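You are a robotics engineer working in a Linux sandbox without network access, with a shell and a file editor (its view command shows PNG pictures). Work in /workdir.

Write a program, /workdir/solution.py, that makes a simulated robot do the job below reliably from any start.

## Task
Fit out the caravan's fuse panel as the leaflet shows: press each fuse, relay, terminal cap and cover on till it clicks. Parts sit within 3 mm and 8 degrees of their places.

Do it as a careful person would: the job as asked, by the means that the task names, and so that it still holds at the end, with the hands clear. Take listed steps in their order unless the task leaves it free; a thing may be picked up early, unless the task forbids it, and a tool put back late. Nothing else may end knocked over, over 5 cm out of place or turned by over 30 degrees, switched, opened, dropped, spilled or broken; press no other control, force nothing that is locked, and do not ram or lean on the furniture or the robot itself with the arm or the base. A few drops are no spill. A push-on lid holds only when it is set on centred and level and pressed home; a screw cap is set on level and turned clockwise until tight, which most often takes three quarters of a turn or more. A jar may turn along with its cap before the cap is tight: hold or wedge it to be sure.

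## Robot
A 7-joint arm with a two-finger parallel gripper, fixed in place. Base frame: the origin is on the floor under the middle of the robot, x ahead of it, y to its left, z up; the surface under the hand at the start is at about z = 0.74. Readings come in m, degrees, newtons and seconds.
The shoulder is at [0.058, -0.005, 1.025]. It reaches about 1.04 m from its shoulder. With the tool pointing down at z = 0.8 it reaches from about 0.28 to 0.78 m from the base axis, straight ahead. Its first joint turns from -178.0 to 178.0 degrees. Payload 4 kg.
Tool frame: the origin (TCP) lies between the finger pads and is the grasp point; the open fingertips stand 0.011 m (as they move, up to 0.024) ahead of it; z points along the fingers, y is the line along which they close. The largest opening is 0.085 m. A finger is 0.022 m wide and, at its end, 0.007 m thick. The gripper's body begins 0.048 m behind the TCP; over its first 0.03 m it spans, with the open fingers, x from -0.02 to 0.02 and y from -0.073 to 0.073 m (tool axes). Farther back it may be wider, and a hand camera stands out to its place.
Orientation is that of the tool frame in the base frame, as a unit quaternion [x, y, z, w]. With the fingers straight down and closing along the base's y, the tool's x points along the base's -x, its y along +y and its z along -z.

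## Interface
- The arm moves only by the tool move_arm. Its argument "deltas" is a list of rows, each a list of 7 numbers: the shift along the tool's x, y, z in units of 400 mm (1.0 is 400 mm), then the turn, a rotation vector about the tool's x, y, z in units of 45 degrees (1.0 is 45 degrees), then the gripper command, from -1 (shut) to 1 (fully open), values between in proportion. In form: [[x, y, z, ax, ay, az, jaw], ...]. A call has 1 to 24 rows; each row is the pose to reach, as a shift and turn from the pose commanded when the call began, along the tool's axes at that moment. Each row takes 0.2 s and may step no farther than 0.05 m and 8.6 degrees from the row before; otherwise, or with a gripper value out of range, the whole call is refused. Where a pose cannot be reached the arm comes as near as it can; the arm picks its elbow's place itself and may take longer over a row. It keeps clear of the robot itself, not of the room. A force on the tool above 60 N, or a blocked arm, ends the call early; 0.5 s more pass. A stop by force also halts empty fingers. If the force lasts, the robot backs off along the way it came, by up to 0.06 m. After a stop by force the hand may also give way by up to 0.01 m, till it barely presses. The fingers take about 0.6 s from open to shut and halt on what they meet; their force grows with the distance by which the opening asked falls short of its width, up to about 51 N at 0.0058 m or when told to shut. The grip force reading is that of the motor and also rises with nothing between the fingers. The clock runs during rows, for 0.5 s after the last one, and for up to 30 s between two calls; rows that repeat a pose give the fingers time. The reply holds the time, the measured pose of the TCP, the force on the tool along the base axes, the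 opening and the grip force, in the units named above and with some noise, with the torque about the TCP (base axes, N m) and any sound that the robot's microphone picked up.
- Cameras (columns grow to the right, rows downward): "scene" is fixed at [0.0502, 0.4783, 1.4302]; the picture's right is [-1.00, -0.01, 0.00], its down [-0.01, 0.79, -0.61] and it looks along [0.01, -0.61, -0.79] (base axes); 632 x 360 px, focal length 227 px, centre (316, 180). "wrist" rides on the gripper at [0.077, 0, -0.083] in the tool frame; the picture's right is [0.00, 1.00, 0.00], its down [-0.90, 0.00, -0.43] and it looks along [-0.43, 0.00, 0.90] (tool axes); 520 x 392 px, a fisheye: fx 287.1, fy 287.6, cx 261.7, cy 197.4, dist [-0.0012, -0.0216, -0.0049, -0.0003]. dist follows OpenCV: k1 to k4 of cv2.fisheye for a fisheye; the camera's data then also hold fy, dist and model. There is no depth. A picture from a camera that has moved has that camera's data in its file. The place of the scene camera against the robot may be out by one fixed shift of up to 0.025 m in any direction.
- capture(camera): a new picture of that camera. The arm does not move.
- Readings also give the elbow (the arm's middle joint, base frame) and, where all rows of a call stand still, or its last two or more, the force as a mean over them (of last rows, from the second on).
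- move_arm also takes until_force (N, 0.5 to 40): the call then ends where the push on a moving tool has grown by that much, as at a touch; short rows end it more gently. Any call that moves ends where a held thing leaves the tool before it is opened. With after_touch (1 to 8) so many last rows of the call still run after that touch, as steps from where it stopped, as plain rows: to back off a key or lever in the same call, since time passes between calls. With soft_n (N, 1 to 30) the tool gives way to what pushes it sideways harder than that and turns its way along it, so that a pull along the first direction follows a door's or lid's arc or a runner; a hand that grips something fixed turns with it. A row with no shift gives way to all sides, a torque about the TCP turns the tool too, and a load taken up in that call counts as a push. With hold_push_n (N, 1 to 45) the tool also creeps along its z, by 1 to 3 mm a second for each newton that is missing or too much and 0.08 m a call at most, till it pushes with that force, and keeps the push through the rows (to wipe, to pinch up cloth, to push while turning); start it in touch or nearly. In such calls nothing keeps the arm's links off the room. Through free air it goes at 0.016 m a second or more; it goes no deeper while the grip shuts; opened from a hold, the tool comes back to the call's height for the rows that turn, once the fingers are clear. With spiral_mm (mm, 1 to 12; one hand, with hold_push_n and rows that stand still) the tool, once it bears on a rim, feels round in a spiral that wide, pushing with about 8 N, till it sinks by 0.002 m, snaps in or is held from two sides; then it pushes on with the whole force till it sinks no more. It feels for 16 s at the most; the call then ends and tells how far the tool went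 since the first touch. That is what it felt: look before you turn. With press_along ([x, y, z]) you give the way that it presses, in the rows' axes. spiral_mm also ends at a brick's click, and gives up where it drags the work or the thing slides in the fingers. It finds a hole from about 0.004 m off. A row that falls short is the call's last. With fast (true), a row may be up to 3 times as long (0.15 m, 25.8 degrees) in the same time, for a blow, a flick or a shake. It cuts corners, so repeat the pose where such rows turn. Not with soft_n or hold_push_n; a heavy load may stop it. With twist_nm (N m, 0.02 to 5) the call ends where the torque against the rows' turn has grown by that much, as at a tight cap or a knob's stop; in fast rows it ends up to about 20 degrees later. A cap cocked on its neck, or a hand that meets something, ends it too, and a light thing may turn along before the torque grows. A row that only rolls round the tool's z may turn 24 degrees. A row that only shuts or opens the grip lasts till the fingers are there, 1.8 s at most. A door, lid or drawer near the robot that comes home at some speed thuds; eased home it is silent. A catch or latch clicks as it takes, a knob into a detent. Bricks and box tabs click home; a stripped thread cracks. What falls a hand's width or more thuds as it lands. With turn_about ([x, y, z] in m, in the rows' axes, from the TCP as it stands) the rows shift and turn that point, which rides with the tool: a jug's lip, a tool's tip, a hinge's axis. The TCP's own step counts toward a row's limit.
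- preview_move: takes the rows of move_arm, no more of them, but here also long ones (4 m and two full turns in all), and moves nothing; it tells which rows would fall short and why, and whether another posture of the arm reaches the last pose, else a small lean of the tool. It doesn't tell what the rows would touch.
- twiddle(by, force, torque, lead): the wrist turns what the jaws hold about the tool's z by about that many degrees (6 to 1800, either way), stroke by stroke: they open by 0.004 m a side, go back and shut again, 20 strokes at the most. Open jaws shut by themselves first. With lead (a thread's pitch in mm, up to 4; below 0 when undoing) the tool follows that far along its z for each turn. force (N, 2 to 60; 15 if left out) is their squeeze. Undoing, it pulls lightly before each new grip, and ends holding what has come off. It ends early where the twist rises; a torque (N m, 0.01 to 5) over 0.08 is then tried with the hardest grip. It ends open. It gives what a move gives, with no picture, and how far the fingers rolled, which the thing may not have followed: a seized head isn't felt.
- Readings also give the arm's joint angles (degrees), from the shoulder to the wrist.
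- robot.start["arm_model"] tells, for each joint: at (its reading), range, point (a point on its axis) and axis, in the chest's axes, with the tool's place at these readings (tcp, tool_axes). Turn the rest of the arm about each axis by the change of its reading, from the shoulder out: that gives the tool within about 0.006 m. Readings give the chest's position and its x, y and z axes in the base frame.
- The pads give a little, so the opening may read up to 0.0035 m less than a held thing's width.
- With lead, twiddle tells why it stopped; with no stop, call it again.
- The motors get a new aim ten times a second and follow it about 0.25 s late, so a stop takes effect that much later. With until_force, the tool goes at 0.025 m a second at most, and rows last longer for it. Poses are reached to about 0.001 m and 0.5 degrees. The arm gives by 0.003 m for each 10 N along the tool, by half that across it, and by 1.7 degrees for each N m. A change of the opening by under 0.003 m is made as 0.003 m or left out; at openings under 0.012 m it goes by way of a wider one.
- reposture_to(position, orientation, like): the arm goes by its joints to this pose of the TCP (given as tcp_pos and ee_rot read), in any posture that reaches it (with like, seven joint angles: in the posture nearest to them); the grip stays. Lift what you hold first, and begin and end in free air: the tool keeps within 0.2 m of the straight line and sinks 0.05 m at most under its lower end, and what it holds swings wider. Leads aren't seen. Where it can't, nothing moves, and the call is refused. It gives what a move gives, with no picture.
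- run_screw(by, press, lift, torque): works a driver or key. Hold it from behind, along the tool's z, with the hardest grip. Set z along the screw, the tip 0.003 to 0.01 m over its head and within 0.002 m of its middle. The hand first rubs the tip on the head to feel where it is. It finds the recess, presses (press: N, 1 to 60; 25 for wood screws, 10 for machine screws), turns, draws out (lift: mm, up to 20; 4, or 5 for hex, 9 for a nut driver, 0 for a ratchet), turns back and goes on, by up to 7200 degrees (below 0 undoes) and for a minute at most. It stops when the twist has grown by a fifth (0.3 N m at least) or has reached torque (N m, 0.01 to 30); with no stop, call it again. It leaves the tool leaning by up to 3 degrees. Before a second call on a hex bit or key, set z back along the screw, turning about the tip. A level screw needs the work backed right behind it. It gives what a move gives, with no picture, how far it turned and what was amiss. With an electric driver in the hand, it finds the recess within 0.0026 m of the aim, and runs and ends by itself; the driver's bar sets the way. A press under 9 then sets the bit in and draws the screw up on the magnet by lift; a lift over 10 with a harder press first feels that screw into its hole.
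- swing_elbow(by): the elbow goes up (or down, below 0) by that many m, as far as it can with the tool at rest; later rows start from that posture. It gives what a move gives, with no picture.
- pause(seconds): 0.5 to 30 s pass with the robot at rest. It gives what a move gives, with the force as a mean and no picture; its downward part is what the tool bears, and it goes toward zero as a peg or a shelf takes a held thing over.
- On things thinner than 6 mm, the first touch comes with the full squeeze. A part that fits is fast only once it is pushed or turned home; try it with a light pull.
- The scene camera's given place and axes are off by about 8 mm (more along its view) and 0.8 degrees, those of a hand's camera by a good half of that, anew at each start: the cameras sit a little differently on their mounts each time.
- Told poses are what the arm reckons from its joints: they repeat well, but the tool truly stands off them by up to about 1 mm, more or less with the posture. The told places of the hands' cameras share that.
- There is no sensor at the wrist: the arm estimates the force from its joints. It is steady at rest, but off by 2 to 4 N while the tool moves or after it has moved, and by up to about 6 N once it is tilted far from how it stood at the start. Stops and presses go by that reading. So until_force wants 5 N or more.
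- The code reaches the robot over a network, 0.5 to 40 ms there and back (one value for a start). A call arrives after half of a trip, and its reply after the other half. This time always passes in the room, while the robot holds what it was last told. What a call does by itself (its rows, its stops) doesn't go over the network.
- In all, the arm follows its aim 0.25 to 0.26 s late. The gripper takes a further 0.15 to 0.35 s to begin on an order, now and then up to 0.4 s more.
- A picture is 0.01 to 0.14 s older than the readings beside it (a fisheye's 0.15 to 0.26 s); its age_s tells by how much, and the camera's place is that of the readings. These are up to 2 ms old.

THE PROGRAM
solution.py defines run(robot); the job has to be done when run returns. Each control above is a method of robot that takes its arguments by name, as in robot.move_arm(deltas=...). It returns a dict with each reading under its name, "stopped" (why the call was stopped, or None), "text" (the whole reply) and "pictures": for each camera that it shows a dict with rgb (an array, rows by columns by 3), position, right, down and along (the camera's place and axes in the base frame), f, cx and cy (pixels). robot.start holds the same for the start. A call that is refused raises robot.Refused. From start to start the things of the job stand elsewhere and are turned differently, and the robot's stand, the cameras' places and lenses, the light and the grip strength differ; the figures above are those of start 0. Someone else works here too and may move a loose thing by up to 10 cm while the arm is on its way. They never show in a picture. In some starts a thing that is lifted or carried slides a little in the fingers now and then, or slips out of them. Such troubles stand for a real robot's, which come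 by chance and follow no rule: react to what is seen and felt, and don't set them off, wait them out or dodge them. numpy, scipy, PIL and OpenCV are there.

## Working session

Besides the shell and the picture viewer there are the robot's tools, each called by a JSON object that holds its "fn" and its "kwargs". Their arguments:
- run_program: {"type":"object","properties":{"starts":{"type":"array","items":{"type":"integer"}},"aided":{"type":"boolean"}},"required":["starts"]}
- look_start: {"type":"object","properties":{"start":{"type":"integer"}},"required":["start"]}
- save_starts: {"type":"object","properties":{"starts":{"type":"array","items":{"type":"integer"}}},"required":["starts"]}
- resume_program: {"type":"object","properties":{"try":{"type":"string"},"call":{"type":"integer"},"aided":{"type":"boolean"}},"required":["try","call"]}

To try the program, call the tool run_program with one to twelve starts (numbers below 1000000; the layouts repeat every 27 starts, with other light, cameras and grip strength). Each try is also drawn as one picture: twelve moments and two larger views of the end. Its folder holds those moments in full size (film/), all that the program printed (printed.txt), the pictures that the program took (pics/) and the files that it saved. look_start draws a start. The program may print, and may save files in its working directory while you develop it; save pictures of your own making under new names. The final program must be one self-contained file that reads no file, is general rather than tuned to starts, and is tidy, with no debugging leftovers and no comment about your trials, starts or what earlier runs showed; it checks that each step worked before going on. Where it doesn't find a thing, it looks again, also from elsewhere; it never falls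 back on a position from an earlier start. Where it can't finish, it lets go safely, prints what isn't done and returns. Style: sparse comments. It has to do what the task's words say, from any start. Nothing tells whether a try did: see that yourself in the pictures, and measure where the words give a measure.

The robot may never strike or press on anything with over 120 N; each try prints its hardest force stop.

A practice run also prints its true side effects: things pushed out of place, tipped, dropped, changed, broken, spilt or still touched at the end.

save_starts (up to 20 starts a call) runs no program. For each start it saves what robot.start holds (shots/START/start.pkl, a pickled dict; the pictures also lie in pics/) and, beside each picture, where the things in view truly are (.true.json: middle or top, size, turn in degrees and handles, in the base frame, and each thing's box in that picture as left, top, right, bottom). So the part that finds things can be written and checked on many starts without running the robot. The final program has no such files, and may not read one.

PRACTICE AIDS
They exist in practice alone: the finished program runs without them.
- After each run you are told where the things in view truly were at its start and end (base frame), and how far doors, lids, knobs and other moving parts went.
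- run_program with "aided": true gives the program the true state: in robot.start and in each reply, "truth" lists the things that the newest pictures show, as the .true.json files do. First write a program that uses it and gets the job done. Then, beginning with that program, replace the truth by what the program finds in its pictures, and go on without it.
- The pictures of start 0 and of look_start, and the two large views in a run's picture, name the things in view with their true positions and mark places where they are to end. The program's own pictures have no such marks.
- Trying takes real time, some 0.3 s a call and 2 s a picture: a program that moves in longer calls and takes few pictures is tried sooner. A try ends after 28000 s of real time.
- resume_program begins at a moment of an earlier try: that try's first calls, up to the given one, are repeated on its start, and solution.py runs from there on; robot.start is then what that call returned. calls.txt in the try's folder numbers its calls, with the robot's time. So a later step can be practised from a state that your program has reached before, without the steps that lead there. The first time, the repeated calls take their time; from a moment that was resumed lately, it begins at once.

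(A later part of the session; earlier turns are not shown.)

View /workdir/v/w0.png

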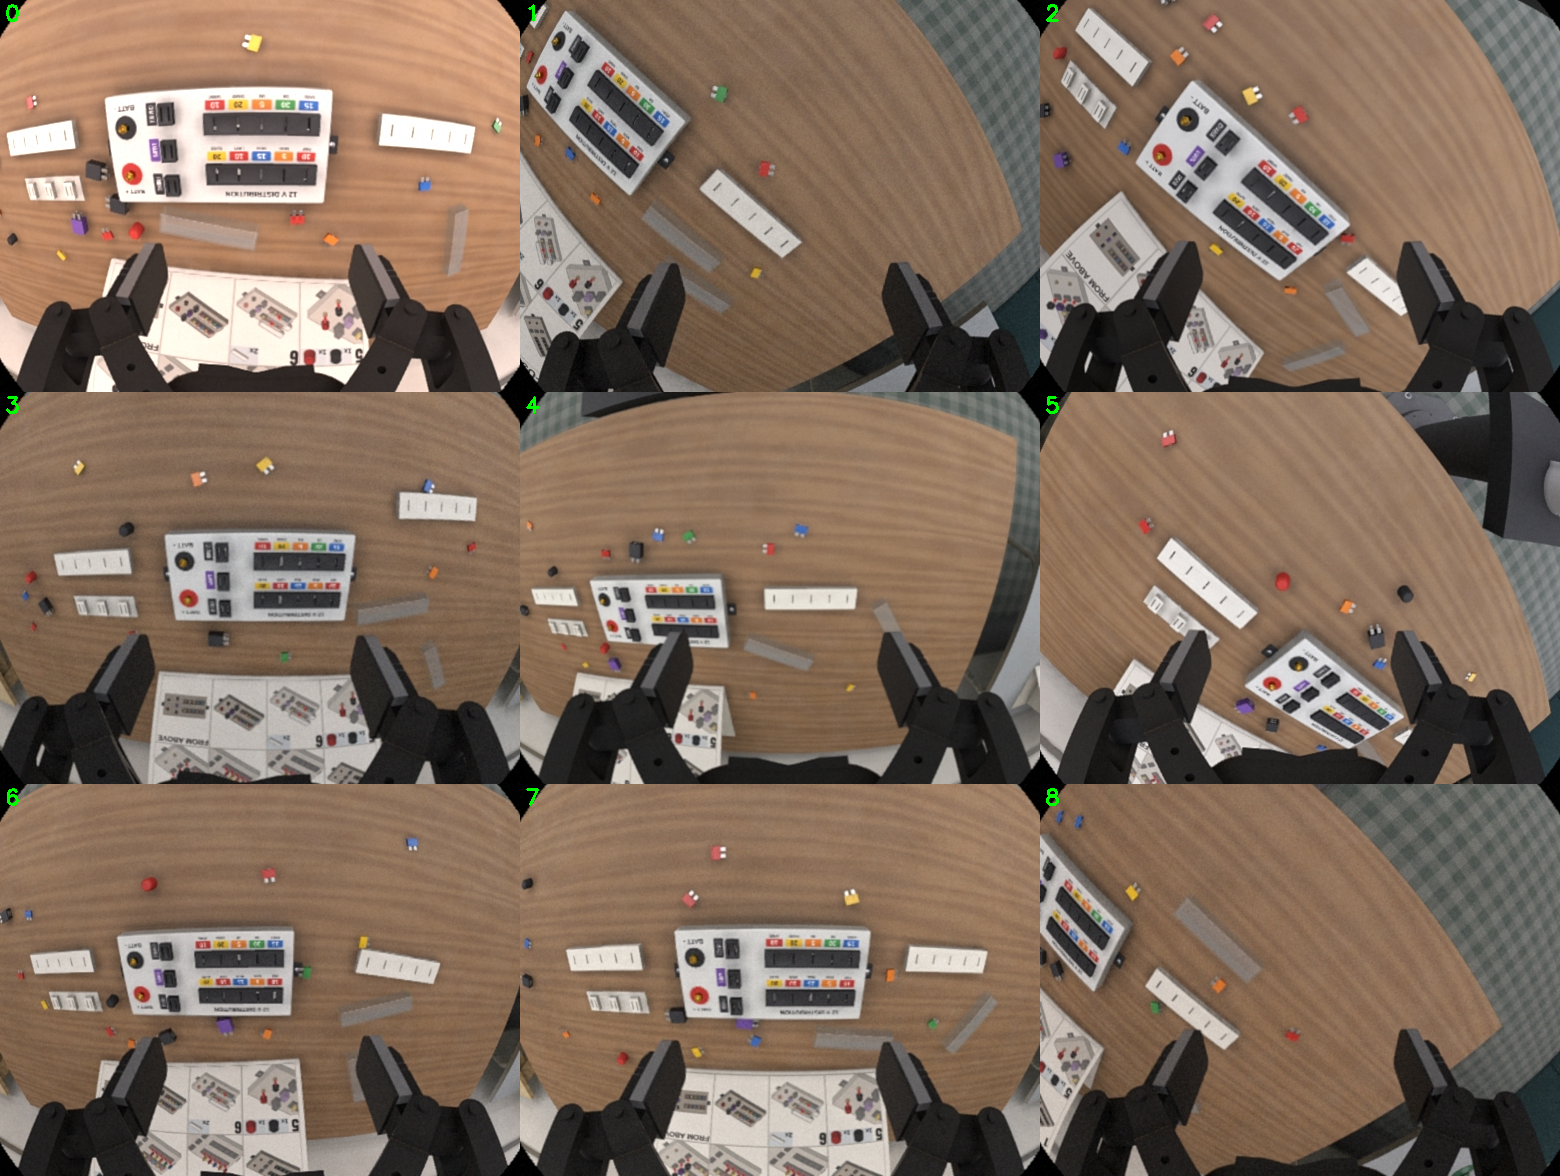

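View /workdir/v/s0.png

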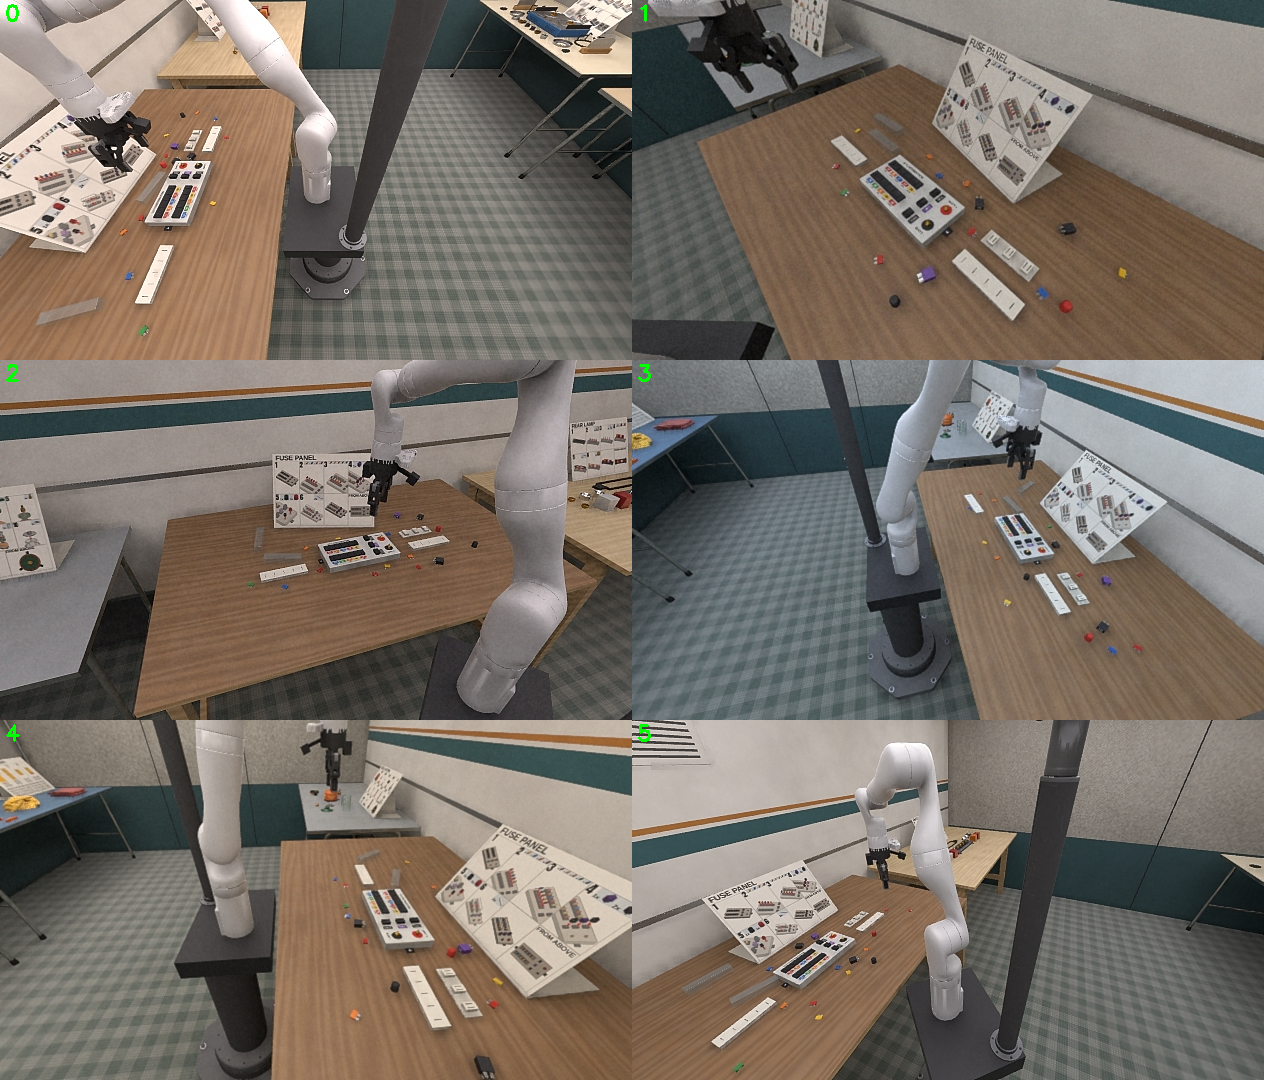

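View /workdir/v/w9.png

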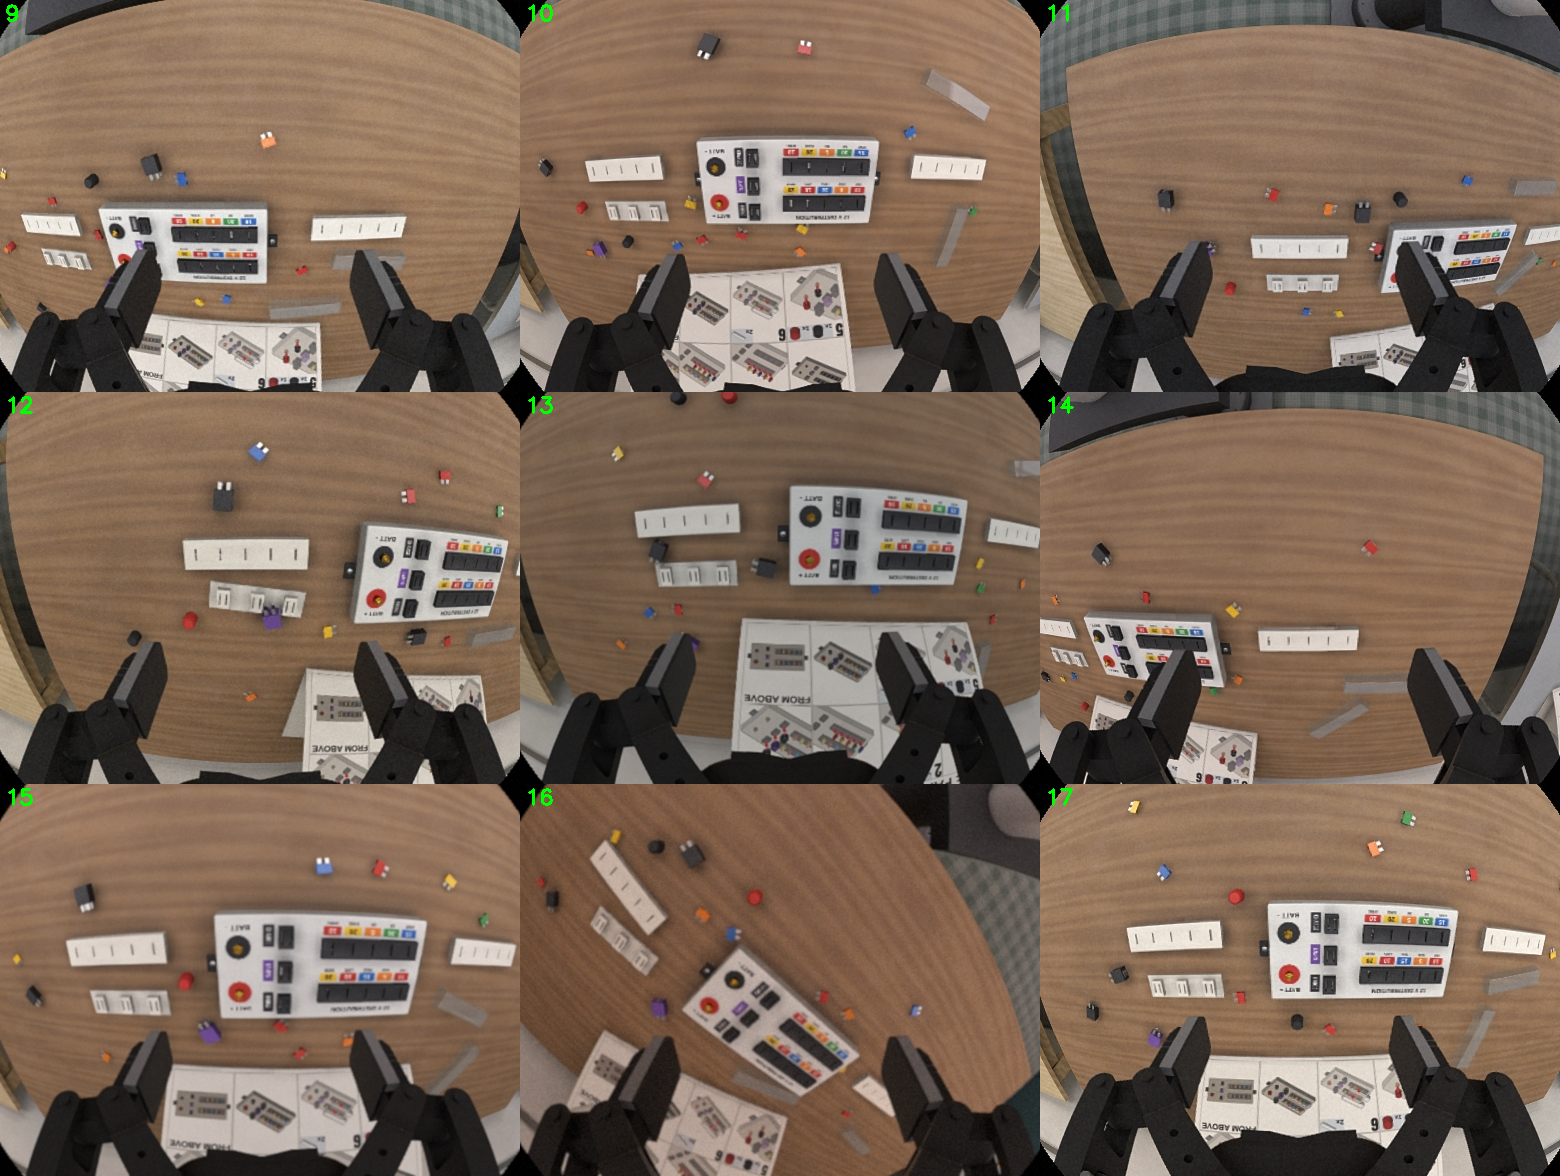

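```bash
cd /workdir; cat > lst.py <<'E'
import json,numpy as np,collections
C=collections.defaultdict(list)
for i in range(29):
    th={}
    for c in('scene','wrist'):
        for t in json.load(open(f'shots/{i}/pics/000_{c}.true.json'))['things']:
            th[(t['name'],tuple(t['centre']))]=t
    print(i,len(th),' | '.join(f"{t['name'][:3]}{t['name'].split()[-1][0]} r{np.hypot(*t['centre'][:2]):.2f} a{np.degrees(np.arctan2(t['centre'][1],t['centre'][0])):.0f}" for t in th.values()))
    for t in th.values(): C[t['name']].append((t['tilt'],tuple(t['size']),tuple(t['foot_top_z']),tuple(k for k in t if k not in('name','centre','size','yaw','tilt','foot_top_z','box'))))
for k,v in C.items(): print(k,collections.Counter(v))
E
python3 lst.py
```

```text
0 16 redf r0.71 a-15 | oraf r0.71 a13 | bluf r0.67 a26 | redf r0.66 a9 | yelf r0.81 a-23 | bluf r0.70 a-38 | gref r0.65 a41 | oraf r0.82 a-36 | yelf r0.43 a6 | redf r0.55 a-32 | blar r0.61 a-17 | purr r0.71 a-19 | blar r0.65 a-14 | redc r0.69 a-11 | blac r0.85 a-32 | fusc r0.67 a-1
1 16 redf r0.44 a-50 | oraf r0.76 a-35 | bluf r0.72 a-41 | redf r0.59 a-14 | yelf r0.90 a-73 | bluf r0.72 a-72 | gref r0.52 a-24 | oraf r0.74 a-47 | yelf r0.77 a-13 | redf r0.66 a-57 | blar r0.86 a-65 | purr r0.51 a-61 | blar r0.72 a-52 | redc r0.75 a-75 | blac r0.44 a-63 | fusc r0.82 a-20
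2 16 redf r0.47 a-53 | oraf r0.74 a-23 | redf r0.62 a-20 | yelf r0.50 a-42 | bluf r0.68 a-51 | oraf r0.53 a-53 | yelf r0.73 a-34 | redf r0.49 a-35 | blar r0.49 a-63 | purr r0.81 a-57 | blar r0.79 a-64 | redc r0.70 a-68 | blac r0.61 a-79 | fusc r0.75 a-15 | fusc r0.90 a-16 | fush r0.69 a-11
3 16 oraf r0.64 a33 | bluf r0.51 a38 | redf r0.66 a41 | yelf r0.43 a-33 | bluf r0.74 a-37 | gref r0.72 a8 | oraf r0.41 a-5 | yelf r0.39 a8 | redf r0.81 a-34 | blar r0.67 a-2 | purr r0.78 a-17 | blar r0.72 a-32 | redc r0.68 a-36 | blac r0.50 a-18 | fusc r0.67 a24 | fusc r0.86 a29
4 16 redf r0.45 a-12 | oraf r0.79 a12 | bluf r0.49 a33 | redf r0.49 a26 | yelf r0.77 a-20 | bluf r0.41 a3 | gref r0.42 a11 | oraf r0.48 a-42 | yelf r0.85 a27 | redf r0.74 a-25 | blar r0.72 a-38 | purr r0.72 a-12 | blar r0.44 a-3 | redc r0.68 a-14 | blac r0.53 a-29 | fusc r0.74 a37
5 16 redf r0.61 a-87 | oraf r0.58 a-19 | bluf r0.49 a-39 | redf r0.49 a-20 | bluf r0.75 a-32 | gref r0.63 a-3 | oraf r0.47 a-53 | yelf r0.45 a-14 | redf r0.67 a-77 | blar r0.46 a-45 | purr r0.73 a-48 | blar r0.74 a-42 | redc r0.52 a-63 | blac r0.39 a-49 | fusc r0.71 a-24 | fusc r0.92 a-27
6 16 redf r0.70 a-38 | oraf r0.68 a8 | bluf r0.47 a43 | redf r0.42 a14 | yelf r0.72 a-31 | bluf r0.55 a-39 | gref r0.58 a16 | oraf r0.72 a-13 | yelf r0.56 a27 | redf r0.71 a-17 | blar r0.60 a-46 | purr r0.65 a2 | blar r0.69 a-8 | redc r0.41 a-11 | blac r0.63 a-17 | fusc r0.68 a25
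7 16 redf r0.47 a-20 | oraf r0.57 a14 | bluf r0.68 a-7 | redf r0.80 a17 | yelf r0.73 a-15 | bluf r0.73 a-48 | gref r0.69 a20 | oraf r0.86 a-36 | yelf r0.44 a8 | redf r0.40 a-18 | blar r0.81 a-46 | purr r0.64 a-8 | blar r0.66 a-19 | redc r0.82 a-26 | blac r0.63 a-54 | fusc r0.72 a26
8 16 redf r0.54 a-71 | oraf r0.64 a-8 | bluf r0.49 a-48 | redf r0.72 a2 | yelf r0.72 a-74 | bluf r0.47 a-41 | gref r0.71 a-16 | oraf r0.65 a-65 | yelf r0.53 a-22 | redf r0.77 a-61 | blar r0.74 a-39 | purr r0.88 a-66 | blar r0.74 a-35 | redc r0.70 a-51 | blac r0.80 a-73 | fusc r0.57 a-7
9 16 redf r0.49 a-13 | oraf r0.48 a37 | bluf r0.71 a17 | redf r0.71 a29 | yelf r0.48 a-31 | bluf r0.47 a20 | oraf r0.71 a-30 | yelf r0.71 a12 | redf r0.55 a-2 | blar r0.44 a16 | purr r0.66 a-2 | blar r0.86 a-21 | redc r0.67 a-28 | blac r0.44 a0 | fusc r0.75 a38 | fusc r0.78 a27
10 16 redf r0.69 a-13 | oraf r0.70 a2 | bluf r0.51 a23 | redf r0.35 a4 | yelf r0.61 a-15 | bluf r0.71 a-17 | gref r0.72 a31 | oraf r0.84 a-31 | yelf r0.64 a2 | redf r0.66 a-7 | blar r0.36 a-18 | purr r0.81 a-29 | blar r0.71 a-44 | redc r0.73 a-34 | blac r0.74 a-25 | fusc r0.74 a26
11 16 redf r0.57 a-21 | oraf r0.72 a28 | bluf r0.41 a-7 | redf r0.67 a32 | yelf r0.75 a-20 | bluf r0.76 a-25 | gref r0.66 a23 | oraf r0.54 a-32 | yelf r0.83 a19 | redf r0.57 a-41 | blar r0.71 a-52 | purr r0.73 a-43 | blar r0.51 a-27 | redc r0.78 a-37 | blac r0.47 a-22 | fusc r0.65 a15
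12 16 redf r0.44 a-2 | oraf r0.50 a50 | bluf r0.79 a32 | redf r0.69 a10 | yelf r0.66 a-10 | bluf r0.45 a-29 | gref r0.47 a22 | oraf r0.82 a-17 | yelf r0.85 a32 | redf r0.41 a6 | blar r0.66 a3 | purr r0.65 a-18 | blar r0.52 a-30 | redc r0.70 a-27 | blac r0.78 a-32 | fusc r0.71 a20
13 16 redf r0.51 a-23 | oraf r0.74 a33 | bluf r0.64 a5 | redf r0.78 a26 | yelf r0.54 a-40 | bluf r0.76 a-25 | gref r0.69 a23 | oraf r0.85 a-28 | yelf r0.64 a23 | redf r0.73 a-22 | blar r0.64 a-27 | purr r0.78 a-20 | blar r0.61 a-12 | redc r0.39 a-25 | blac r0.42 a-35 | fusc r0.53 a43
14 16 redf r0.45 a8 | oraf r0.65 a18 | redf r0.56 a48 | yelf r0.76 a-24 | bluf r0.72 a-20 | gref r0.67 a13 | oraf r0.49 a-22 | yelf r0.52 a25 | redf r0.54 a-41 | blar r0.37 a-1 | purr r0.70 a-34 | blar r0.81 a-30 | redc r0.83 a-19 | blac r0.70 a-5 | fusc r0.78 a37 | fusc r0.83 a29
15 16 redf r0.76 a6 | oraf r0.74 a12 | bluf r0.48 a11 | redf r0.70 a4 | yelf r0.71 a-35 | gref r0.64 a35 | oraf r0.81 a-19 | yelf r0.55 a31 | redf r0.50 a20 | blar r0.54 a-24 | purr r0.71 a-5 | blar r0.76 a-30 | redc r0.63 a-7 | fusc r0.76 a28 | fusc r0.91 a26 | fush r0.60 a-18
16 16 redf r0.51 a-38 | oraf r0.51 a-32 | bluf r0.46 a-19 | redf r0.73 a-19 | yelf r0.64 a-78 | bluf r0.54 a-56 | gref r0.63 a-9 | oraf r0.56 a-61 | yelf r0.61 a-26 | redf r0.82 a-77 | blar r0.53 a-70 | purr r0.72 a-54 | blar r0.80 a-74 | redc r0.48 a-59 | blac r0.57 a-73 | fusc r0.71 a-35
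17 16 redf r0.72 a16 | oraf r0.79 a28 | bluf r0.78 a58 | redf r0.59 a44 | yelf r0.33 a-16 | bluf r0.43 a-5 | gref r0.47 a41 | oraf r0.48 a33 | yelf r0.86 a51 | redf r0.63 a5 | blar r0.61 a-15 | purr r0.72 a-9 | blar r0.71 a-21 | redc r0.48 a9 | blac r0.69 a13 | fusc r0.81 a43
18 16 redf r0.54 a-33 | oraf r0.73 a30 | bluf r0.42 a20 | redf r0.70 a13 | yelf r0.58 a-38 | bluf r0.76 a-27 | gref r0.83 a9 | oraf r0.72 a-40 | yelf r0.51 a31 | redf r0.60 a-50 | blar r0.69 a-3 | purr r0.48 a-42 | blar r0.70 a-16 | redc r0.69 a-9 | blac r0.54 a-45 | fusc r0.66 a22
19 16 redf r0.52 a-33 | oraf r0.33 a1 | bluf r0.63 a18 | redf r0.44 a5 | yelf r0.59 a-37 | gref r0.66 a24 | oraf r0.82 a-31 | yelf r0.69 a6 | redf r0.74 a-24 | blar r0.72 a-15 | purr r0.44 a-21 | blar r0.74 a-19 | redc r0.84 a-29 | blac r0.48 a-34 | fusc r0.66 a37 | fusc r0.87 a21
20 16 redf r0.64 a-40 | oraf r0.63 a13 | bluf r0.43 a-1 | redf r0.49 a30 | yelf r0.70 a-13 | bluf r0.72 a-19 | oraf r0.51 a-35 | blar r0.87 a-39 | purr r0.55 a-40 | blar r0.64 a-21 | redc r0.71 a-52 | blac r0.78 a-29 | fusc r0.71 a17 | fusc r0.76 a26 | fush r0.62 a-33 | relh r0.69 a-28
21 16 redf r0.78 a-25 | oraf r0.61 a40 | bluf r0.67 a9 | redf r0.71 a13 | yelf r0.85 a-24 | bluf r0.38 a-11 | gref r0.49 a19 | oraf r0.68 a-11 | yelf r0.42 a20 | redf r0.73 a-29 | blar r0.72 a-22 | purr r0.63 a-22 | blar r0.44 a-5 | redc r0.70 a-38 | blac r0.77 a-41 | fusc r0.75 a28
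22 16 redf r0.41 a-18 | oraf r0.48 a-19 | bluf r0.38 a28 | redf r0.76 a26 | yelf r0.86 a-38 | bluf r0.75 a-21 | gref r0.72 a16 | oraf r0.47 a-12 | yelf r0.47 a17 | redf r0.44 a-42 | blar r0.77 a-36 | purr r0.41 a-27 | blar r0.70 a-12 | redc r0.72 a-41 | blac r0.68 a-18 | fusc r0.43 a4
23 16 redf r0.67 a2 | oraf r0.57 a27 | bluf r0.73 a10 | redf r0.73 a32 | bluf r0.72 a6 | gref r0.77 a33 | oraf r0.50 a6 | yelf r0.75 a49 | redf r0.79 a-20 | blar r0.55 a-23 | purr r0.65 a-22 | blar r0.52 a1 | redc r0.60 a-29 | blac r0.43 a6 | fusc r0.50 a23 | fusc r0.95 a38
24 16 redf r0.80 a-15 | oraf r0.76 a20 | bluf r0.76 a25 | redf r0.82 a32 | yelf r0.41 a7 | bluf r0.57 a-10 | gref r0.68 a46 | oraf r0.41 a-0 | yelf r0.49 a20 | redf r0.71 a12 | blar r0.46 a-7 | purr r0.58 a-2 | blar r0.69 a-4 | redc r0.72 a-20 | blac r0.37 a-23 | fusc r0.49 a37
25 16 redf r0.65 a-1 | oraf r0.53 a28 | bluf r0.66 a7 | redf r0.67 a14 | bluf r0.58 a-10 | gref r0.71 a40 | oraf r0.66 a-11 | yelf r0.42 a16 | redf r0.68 a3 | blar r0.40 a-22 | purr r0.76 a-29 | blar r0.79 a-22 | redc r0.57 a-35 | blac r0.82 a-30 | fusc r0.68 a29 | fusc r0.78 a26
26 16 redf r0.56 a-69 | oraf r0.74 a-41 | redf r0.66 a-26 | yelf r0.75 a-62 | bluf r0.79 a-68 | gref r0.45 a-47 | oraf r0.43 a-56 | yelf r0.84 a-16 | redf r0.47 a-75 | blar r0.76 a-82 | purr r0.56 a-63 | blar r0.75 a-51 | redc r0.72 a-90 | blac r0.85 a-61 | fusc r0.56 a-12 | fusc r0.79 a-21
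27 16 redf r0.71 a-15 | oraf r0.71 a13 | bluf r0.67 a26 | redf r0.66 a9 | yelf r0.81 a-23 | bluf r0.70 a-38 | gref r0.65 a41 | yelf r0.43 a6 | redf r0.55 a-32 | blar r0.61 a-17 | purr r0.71 a-19 | blar r0.65 a-14 | redc r0.69 a-11 | blac r0.85 a-32 | fusc r0.67 a-1 | fusc r0.80 a29
28 16 redf r0.44 a-50 | oraf r0.76 a-35 | bluf r0.72 a-41 | yelf r0.90 a-73 | bluf r0.72 a-72 | gref r0.52 a-24 | yelf r0.77 a-13 | redf r0.66 a-57 | blar r0.86 a-65 | purr r0.51 a-61 | blar r0.72 a-52 | redc r0.75 a-75 | blac r0.44 a-63 | fusc r0.82 a-20 | fusc r0.73 a-22 | fush r0.62 a-67
red fuse Counter({(87, (0.006, 0.019, 0.019), (0.739, 0.746), ()): 83, (79, (0.006, 0.019, 0.019), (0.738, 0.751), ()): 1})
orange fuse Counter({(87, (0.006, 0.019, 0.019), (0.739, 0.746), ()): 56})
blue fuse Counter({(87, (0.006, 0.019, 0.019), (0.739, 0.746), ()): 52, (90, (0.006, 0.019, 0.019), (0.74, 0.75), ()): 1})
yellow fuse Counter({(87, (0.006, 0.019, 0.019), (0.739, 0.746), ()): 53, (93, (0.006, 0.019, 0.019), (0.74, 0.75), ()): 1})
green fuse Counter({(87, (0.006, 0.019, 0.019), (0.739, 0.746), ()): 25, (97, (0.006, 0.019, 0.019), (0.74, 0.748), ()): 1})
black relay Counter({(90, (0.016, 0.023, 0.035), (0.74, 0.756), ()): 58})
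purple relay Counter({(90, (0.016, 0.023, 0.035), (0.74, 0.756), ()): 27, (103, (0.016, 0.023, 0.035), (0.74, 0.765), ()): 1, (90, (0.016, 0.023, 0.035), (0.744, 0.76), ()): 1})
red terminal cap Counter({(0, (0.019, 0.019, 0.021), (0.74, 0.761), ()): 29})
black terminal cap Counter({(0, (0.019, 0.019, 0.021), (0.74, 0.761), ()): 28})
fuse cover Counter({(0, (0.136, 0.031, 0.025), (0.74, 0.765), ()): 42})
fuse holder Counter({(0, (0.16, 0.04, 0.012), (0.74, 0.751), ()): 4})
relay holder Counter({(0, (0.132, 0.04, 0.014), (0.74, 0.754), ()): 1})
```

```bash
cd /workdir; mkdir -p src; cat > src/xbase.py <<'E'
import numpy as np, cv2, pickle, time
from scipy.spatial.transform import Rotation as Rot

def Rz(a): return Rot.from_euler('z',a,degrees=True).as_matrix()
def Ry(a): return Rot.from_euler('y',a,degrees=True).as_matrix()
def Rx(a): return Rot.from_euler('x',a,degrees=True).as_matrix()
DOWN=np.diag([-1.,1,-1])
class Arm:
    def __init__(s,robot):
        s.r=robot; s.take(robot.start); s.jaw=1.0; s.n=0
        s.cp=s.p.copy(); s.cR=s.R.copy()
    def take(s,d):
        s.d=d; s.p=np.array(d['tcp_pos']); s.R=Rot.from_quat(d['ee_rot']).as_matrix()
    def go(s,p=None,R=None,jaw=None,step=0.045,turn=8,hold=0,say=True,**kw):
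        p=s.cp if p is None else np.array(p,float); R=s.cR if R is None else R
        if jaw is not None: s.jaw=jaw
        while True:
            dp=s.cR.T@(p-s.cp); rv=Rot.from_matrix(s.cR.T@R).as_rotvec(degrees=True)
            n=int(max(1,np.ceil(np.linalg.norm(dp)/step),np.ceil(np.linalg.norm(rv)/turn)))
            m=min(n,24-hold)
            rows=[[*(dp*i/n/0.4),*(rv*i/n/45),s.jaw] for i in range(1,m+1)]
            rows+=[rows[-1]]*hold
            t=time.time()
            d=s.r.move_arm(deltas=[[float(x) for x in r] for r in rows],**kw); s.take(d)
            s.cp=s.cp+s.cR@dp*m/n; s.cR=s.cR@Rot.from_rotvec(rv*m/n,degrees=True).as_matrix()
            if say: print('go',np.round(s.cp,4),'err mm',np.round((s.p-s.cp)*1e3,1),np.round(Rot.from_matrix(s.cR.T@s.R).as_rotvec(degrees=True),2),'F',d['wrist_force'],'w',d['grip_width'],d['grip_force'],'t',d['time_s'],d['stopped'],list(d['pictures']),round(time.time()-t,2),d['joint angles'],[k for k in d if 'sound' in k])
            if d['stopped']:
                s.cp=s.p.copy(); s.cR=s.R.copy(); print(d['text']); return d
            if m==n: return d
    def snap(s,name,cam='wrist'):
        d=s.r.capture(camera=cam)
        pickle.dump(d,open(name+'.pkl','wb'))
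        return d
E
cat src/xbase.py > solution.py; cat >> solution.py <<'E'
def run(robot):
    a=Arm(robot)
    d=a.go([0.66,0.0,0.98],DOWN@Ry(-35)); print(d['text']); print(d.keys())
    d=a.snap('leaf0'); print(d['text']); print(d.keys())
    a.go([0.74,0.10,0.93],DOWN@Ry(-40)); a.snap('leaf1')
    a.go([0.74,-0.08,0.93],DOWN@Ry(-40)); a.snap('leaf2')
    a.go([0.58,0.06,0.86],DOWN@Ry(20)); a.snap('pan0')
    a.go([0.60,0.07,0.80],DOWN@Ry(10)); a.snap('pan1')
    a.go([0.60,-0.08,0.80],DOWN@Ry(10)); a.snap('pan2')
    a.go([0.68,-0.16,0.80],DOWN); a.snap('part0')
    a.go([0.68,-0.0,0.80],DOWN); a.snap('part1')
    a.go([0.68,0.12,0.78],DOWN); a.snap('part2')
    a.go([0.60,0.12,0.85],DOWN)
    a.go([0.60,-0.27,0.85],DOWN)
    a.go([0.60,-0.27,0.80],DOWN); a.snap('hold0')
    a.go([0.60,-0.27,0.85],DOWN)
    a.go([0.44,0.044,0.85],DOWN)
    a.go([0.44,0.044,0.775],DOWN); a.snap('part3')
    for j in (0.5,0,-0.3,-0.5,-0.7,-0.85,-1):
        a.go(jaw=j,hold=3); a.snap('jaw%d'%(j*100))
    print(robot.preview_move(deltas=[[-1.2,0,0,0,0,0,1]]))
E
```

```text
(no output)
```

{"fn": "run_program", "kwargs": {"starts": [0]}}

```text
start 0: the program ran to its end; ended at 35 s after 41 calls; force stops 0; side effects: none; picture: runs/004_start0/film.png
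truly, at the start (base frame, m): red fuse middle [0.688, -0.188, 0.743], turned -164.0 degrees; orange fuse middle [0.693, 0.157, 0.743], turned -31.0 degrees; blue fuse middle [0.599, 0.294, 0.743], turned -170.0 degrees; red fuse middle [0.653, 0.106, 0.743], turned -177.0 degrees; yellow fuse middle [0.745, -0.314, 0.743], turned -52.0 degrees; blue fuse middle [0.557, -0.43, 0.743], turned 55.0 degrees; green fuse middle [0.495, 0.427, 0.743], turned 151.0 degrees; orange fuse middle [0.661, -0.479, 0.743], turned -16.0 degrees; yellow fuse middle [0.427, 0.044, 0.743], turned -107.0 degrees; red fuse middle [0.466, -0.292, 0.743], turned 98.0 degrees; black relay middle [0.581, -0.173, 0.748], turned 75.0 degrees; purple relay middle [0.667, -0.235, 0.748], turned 174.0 degrees; black relay middle [0.632, -0.152, 0.748], turned -103.0 degrees; red terminal cap middle [0.676, -0.128, 0.751], turned 165.0 degrees; black terminal cap middle [0.718, -0.451, 0.751], turned 107.0 degrees; fuse cover middle [0.666, -0.016, 0.752], turned 78.0 degrees
truly, at the end (base frame, m): orange fuse middle [0.693, 0.157, 0.743], turned -31.0 degrees; blue fuse middle [0.599, 0.294, 0.743], turned -170.0 degrees; red fuse middle [0.653, 0.106, 0.743], turned -177.0 degrees; yellow fuse middle [0.745, -0.314, 0.743], turned -52.0 degrees; green fuse middle [0.495, 0.427, 0.743], turned 151.0 degrees; yellow fuse middle [0.427, 0.044, 0.743], turned -107.0 degrees; red fuse middle [0.466, -0.292, 0.743], turned 98.0 degrees; black relay middle [0.581, -0.173, 0.748], turned 75.0 degrees; purple relay middle [0.667, -0.235, 0.748], turned 174.0 degrees; black terminal cap middle [0.718, -0.451, 0.751], turned 107.0 degrees; fuse cover middle [0.666, -0.016, 0.752], turned 78.0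 degrees; fuse cover middle [0.7, 0.387, 0.752], turned 16.0 degrees; fuse holder middle [0.525, 0.285, 0.746], turned -90.0 degrees; fuse holder middle [0.525, -0.285, 0.746], turned -90.0 degrees; relay holder middle [0.61, -0.28, 0.747], turned -90.0 degrees; fuse panel leaflet middle [0.85, 0.01, 0.873], turned -95.0 degrees
r mm [-0.5 -0.2 -0.3] [ 0.23  0.   -0.11] F [0.2, 1.0, 0.5] w 0.0851 0.0 t 13.9 None [] 0.68 [-10.6, 52.1, -45.7, 78.4, 38.5, 65.5, 140.1] []
go [ 0.6  -0.27  0.85] err mm [ 0.4  1.5 -0.2] [ 0.23  0.11 -0.11] F [0.7, 0.7, 0.4] w 0.0851 0.1 t 17.0 None [] 1.58 [-50.7, 64.6, -63.8, 64.8, 55.6, 79.8, 175.2] []
go [ 0.6  -0.27  0.8 ] err mm [-0.3 -0.4 -0.1] [0.11 0.11 0.  ] F [-0.1, 1.7, 0.2] w 0.0851 0.0 t 18.6 None [] 0.84 [-50.9, 68.0, -61.3, 67.4, 57.7, 74.7, 173.7] []
go [ 0.6  -0.27  0.85] err mm [-0.5 -0.6 -0.3] [0.11 0.11 0.  ] F [-0.3, 0.6, 0.0] w 0.0851 0.0 t 19.6 None [] 0.51 [-51.0, 64.7, -64.0, 64.9, 55.8, 79.9, 175.3] []
go [0.44  0.044 0.85 ] err mm [-0.7  0.1  0.5] [ 0.34 -0.11 -0.11] F [1.0, 1.2, 0.2] w 0.0851 0.1 t 21.7 None [] 1.11 [-35.9, 45.9, -67.7, 113.5, 51.9, 58.5, 122.7] []
go [0.44  0.044 0.775] err mm [-0.5 -0.5 -0.5] [ 0.23  0.23 -0.11] F [0.3, 1.2, 1.6] w 0.0851 0.1 t 22.6 None [] 0.49 [-30.7, 52.7, -58.0, 117.0, 62.5, 49.6, 115.3] []
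go [0.44  0.044 0.775] err mm [-0.3 -0.6 -0.6] [0.23 0.11 0.  ] F [0.1, 1.4, 1.6] w 0.064 0.0 t 24.3 None [] 0.85 [-30.7, 52.7, -57.9, 117.0, 62.5, 49.6, 115.2] []
go [0.44  0.044 0.775] err mm [-0.3 -0.6 -0.6] [0.23 0.11 0.  ] F [0.1, 1.4, 1.7] w 0.0419 0.1 t 26.1 None [] 0.89 [-30.7, 52.7, -57.9, 117.0, 62.5, 49.6, 115.2] []
go [0.44  0.044 0.775] err mm [-0.3 -0.6 -0.6] [0.23 0.11 0.  ] F [0.0, 1.4, 1.6] w 0.0301 0.0 t 27.8 None [] 0.86 [-30.7, 52.7, -57.9, 117.0, 62.5, 49.6, 115.2] []
go [0.44  0.044 0.775] err mm [-0.3 -0.6 -0.6] [0.23 0.11 0.  ] F [0.1, 1.4, 1.7] w 0.0211 0.1 t 29.3 None [] 0.85 [-30.7, 52.7, -57.9, 117.0, 62.5, 49.6, 115.2] []
go [0.44  0.044 0.775] err mm [-0.3 -0.6 -0.6] [0.23 0.11 0.  ] F [0.0, 1.4, 1.7] w 0.0131 0.0 t 31.1 None [] 0.92 [-30.7, 52.7, -57.9, 117.0, 62.5, 49.6, 115.2] []
go [0.44  0.044 0.775] err mm [-0.3 -0.6 -0.6] [0.23 0.11 0.  ] F [0.0, 1.4, 1.6] w 0.0064 0.1 t 32.8 None [] 0.91 [-30.7, 52.7, -57.9, 117.0, 62.5, 49.6, 115.2] []
go [0.44  0.044 0.775] err mm [-0.3 -0.6 -0.6] [0.23 0.11 0.  ] F [0.0, 1.3, 1.7] w 0.0 35.9 t 34.5 None [] 1.0 [-30.7, 52.7, -57.9, 117.0, 62.5, 49.6, 115.2] []
{'stopped': None, 'text': 'would fall short: row 1 (row 1: joint 4, 7 at its end (1 is at the shoulder); short by 0.127 m and 0.0 degrees; no clear posture reaches the last pose from here)', 'would fall short': 'row 1 (row 1: joint 4, 7 at its end (1 is at the shoulder); short by 0.127 m and 0.0 degrees; no clear posture reaches the last pose from here)', 'pictures': {}}
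```

```bash
cd /workdir; ls runs/004_start0 runs/004_start0/*/; head -c 3000 runs/004_start0/printed.txt; cat > mont.py <<'E'
import sys,pickle,cv2,numpy as np
def load(f):
    if f.endswith('.pkl'):
        d=pickle.load(open(f,'rb')); return list(d['pictures'].values())[0]['rgb'][...,::-1].copy()
    return cv2.imread(f)
out,n,sc=sys.argv[1],int(sys.argv[2]),float(sys.argv[3])
ims=[]
for f in sys.argv[4:]:
    im=cv2.resize(load(f),None,fx=sc,fy=sc,interpolation=cv2.INTER_CUBIC if sc>=1 else cv2.INTER_AREA)
    cv2.putText(im,f.split('/')[-1][:-4],(3,14),0,0.5,(0,255,0),1); ims.append(im)
h=max(i.shape[0] for i in ims);w=max(i.shape[1] for i in ims)
ims=[cv2.copyMakeBorder(i,0,h-i.shape[0],0,w-i.shape[1],0) for i in ims]
while len(ims)%n: ims.append(ims[0]*0)
cv2.imwrite(out,np.vstack([np.hstack(ims[r:r+n]) for r in range(0,len(ims),n)]))
E
```

```text
runs/004_start0:
calls.txt
film
film.png
hold0.pkl
jaw-100.pkl
jaw-30.pkl
jaw-50.pkl
jaw-70.pkl
jaw-85.pkl
jaw0.pkl
jaw50.pkl
leaf0.pkl
leaf1.pkl
leaf2.pkl
pan0.pkl
pan1.pkl
pan2.pkl
part0.pkl
part1.pkl
part2.pkl
part3.pkl
pics
printed.txt
solution.py

runs/004_start0/film/:
00_0s.png
01_7s.png
02_7s.png
03_13s.png
04_19s.png
05_19s.png
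06_24s.png
07_24s.png
08_29s.png
09_35s.png
10_35s.png
11_35s.png

runs/004_start0/pics/:
000_scene.json
000_scene.png
000_wrist.json
000_wrist.png
002_wrist.json
002_wrist.png
004_wrist.json
004_wrist.png
006_wrist.json
006_wrist.png
009_wrist.json
009_wrist.png
011_wrist.json
011_wrist.png
013_wrist.json
013_wrist.png
015_wrist.json
015_wrist.png
017_wrist.json
017_wrist.png
020_wrist.json
020_wrist.png
025_wrist.json
025_wrist.png
029_wrist.json
029_wrist.png
032_wrist.json
032_wrist.png
034_wrist.json
034_wrist.png
036_wrist.json
036_wrist.png
038_wrist.json
038_wrist.png
041_wrist.json
041_wrist.png
043_wrist.json
043_wrist.png
046_wrist.json
046_wrist.png
go [0.66 0.   0.98] err mm [-0.1  0.4  0. ] [-0.11 -0.17  0.03] F [-0.5, 0.4, 0.7] w 0.0851 0.0 t 1.7 None [] 0.9 [-30.4, 29.9, -44.4, 100.8, 51.2, 28.9, 136.8] []
time_s: 1.7
tcp_pos: [0.6599, 0.0004, 0.98]
ee_rot: [0.0, 0.953, 0.001, 0.302]
wrist_force: [-0.5, 0.4, 0.7]
ft_torque: [-0.06, 0.02, -0.25]
grip_width: 0.0851
grip_force: 0.0
joint angles: [-30.4, 29.9, -44.4, 100.8, 51.2, 28.9, 136.8]
elbow: [0.234, -0.1099, 1.392]
joints allow a turn about the tool's z of: [360.0, -50.0]
chest position: [-0.0, -0.0, 1.0248]
chest axes: [[1.0, 0.0, 0.0], [0.0, 1.0, 0.0], [0.0, 0.0, 1.0]]
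dict_keys(['stopped', 'text', 'time_s', 'tcp_pos', 'ee_rot', 'wrist_force', 'ft_torque', 'grip_width', 'grip_force', 'joint angles', 'elbow', "joints allow a turn about the tool's z of", 'chest position', 'chest axes', 'pictures'])
taken
dict_keys(['stopped', 'text', 'taken', 'pictures'])
go [0.74 0.1  0.93] err mm [ 0.1 -0.8  0.2] [ 0.04 -0.13  0.11] F [0.1, 0.1, 2.2] w 0.0851 0.1 t 3.0 None [] 0.71 [-4.7, 39.1, -26.2, 92.4, 68.7, 24.5, 111.5] []
go [ 0.74 -0.08  0.93] err mm [-0.1 -0.2  0.4] [-0.25 -0.24 -0.03] F [-0.6, 1.5, 1.9] w 0.0851 0.1 t 4.6 None [] 0.77 [-33.2, 42.0, -38.7, 93.0, 61.3, 19.4, 138.3] []
go [0.58 0.06 0.86] err mm [-0.5 -0.5  0.7] [-0.09 -0.19 -0.13] F [-0.6, 1.2, 1.6] w 0.0851 0.0 t 6.7 None [] 1.1 [-12.4, 61.3, -46.4, 58.5, 32.1, 92.3, 153.7] []
go [0.6  0.07 0.8 ] err mm [ 0.1 -0.6 -0.4] [ 0.   -0.02  0.  ] F [-0.7, 0.4, 0.5] w 0.0851 0.0 t 7.7 None [] 0.5 [-13.4, 61.3, -44.9, 69.5, 37.2, 74.0, 148.8] []
go [ 0.6  -0.08  0.8 ] err mm [-0.5 -0.8 -0.1] [-0.33 -0.13 -0.14] F [-0.1, 1.0, 1.8] w 0.0851 0.0 t 9.0 None [] 0.67 [-27.8, 61.2, -44.4, 69.3, 38.9, 74.8, 163.1] []
go [ 0.68 -0.16  0.8 ] err mm [-0.1 -0.7 -0.4] [-0.46  0.23  0.23] F [-0.4, 0.4, -0.2] w 0.0851 0.1 t 10.1 None [] 0.54 [-31.0, 65.7, -44.3, 56.0, 41.5, 72.1, 173.4] []
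go [0.68 0.   0.8 ] err mm [ 0.2 -0.4  0.2] [0.34 0.   0.  ] F [0.6, 0.9, 0.2] w 0.0851 0.0 t 11.5 None [] 0.69 [-17.4, 62.5, -42.6, 62.9, 40.8, 68.4, 156.8] []
go [0.68 0.12 0.78] err mm [ 0.1 -0.8  0. ] [0.34 0.11 0.  ] F [0.7, -0.4, 0.0] w 0.0851 0.0 t 12.6 None [] 0.6 [-5.6, 65.5, -42.4, 59.9, 41.7, 68.3, 146.5] []
go [0.6  0.12 0.85] err mm [-0.5 -0.2 -0.3] [ 0.23  0.   -0.11] F [0.2, 1.0, 0.5] w 0.0851 0.0 t 13.9 None [] 0.68 [-10.6, 52.1, -45.7, 78.4, 38.5, 65.5, 140.1] []
go [ 0.6  -0.27  0.85] err mm [ 0.4  1.5 -0.2] [ 0.23  0.11 -0.11] F [0.7, 0.7, 0.4] w 0.0851 0.1 t 17.0 None [] 1.58 [-50.7, 64.6, -63.8, 64.8, 55.6, 79.8, 175.2] []
go [ 0.6  -0.27  0.8 ] err mm [-0.3 -0.4 -0.1] [0.11 0.11 0.  ] F [-0.1, 1.7, 0.2] w 0.0851 0.0 t 18.6 None [] 0.84 [-50.9, 68.0, -61.3, 67.4, 57.7, 74.7, 173.7] []
go [ 0.6  -0.27  0.85] err mm [-0.5 -0.6 -0.3] [0.11 0.11 0.  ] F [-0.3, 0.6, 0.0] w 0.0851 0.0 t 19.6 None [] 0.51 [-51.0, 64.7, -64.0, 64.9, 55.8, 79.9, 175.3] []
go [0.44  0.044 0.85 ] err mm [-0.7  0.1  0.5] [ 0.34 -0.11 -0.11] F [1.0, 1.2, 0.2] w 0.0851 0.1 t 21.7 None [] 1.11 [-35.9, 45.9, -67.7, 113.5, 
```

```bash
cd /workdir; R=runs/004_start0; python3 -c "
import pickle,cv2,numpy as np
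ims=[]
for n in ('leaf0','leaf1','leaf2'):
    d=pickle.load(open('$R/'+n+'.pkl','rb'))['pictures']['wrist']['rgb'][::-1,::-1,::-1]
    ims.append(cv2.resize(d,None,fx=1.5,fy=1.5,interpolation=cv2.INTER_CUBIC))
ims.append(cv2.resize(pickle.load(open('$R/pan0.pkl','rb'))['pictures']['wrist']['rgb'][::-1,::-1,::-1],None,fx=1.5,fy=1.5,interpolation=cv2.INTER_CUBIC))
cv2.imwrite('v/a.png',np.vstack([np.hstack(ims[:2]),np.hstack(ims[2:])]))
"; python3 mont.py v/b.png 3 1 $R/pan1.pkl $R/pan2.pkl $R/part0.pkl $R/part1.pkl $R/part2.pkl $R/hold0.pkl $R/part3.pkl $R/jaw-50.pkl $R/jaw-100.pkl
```

```text
(no output)
```

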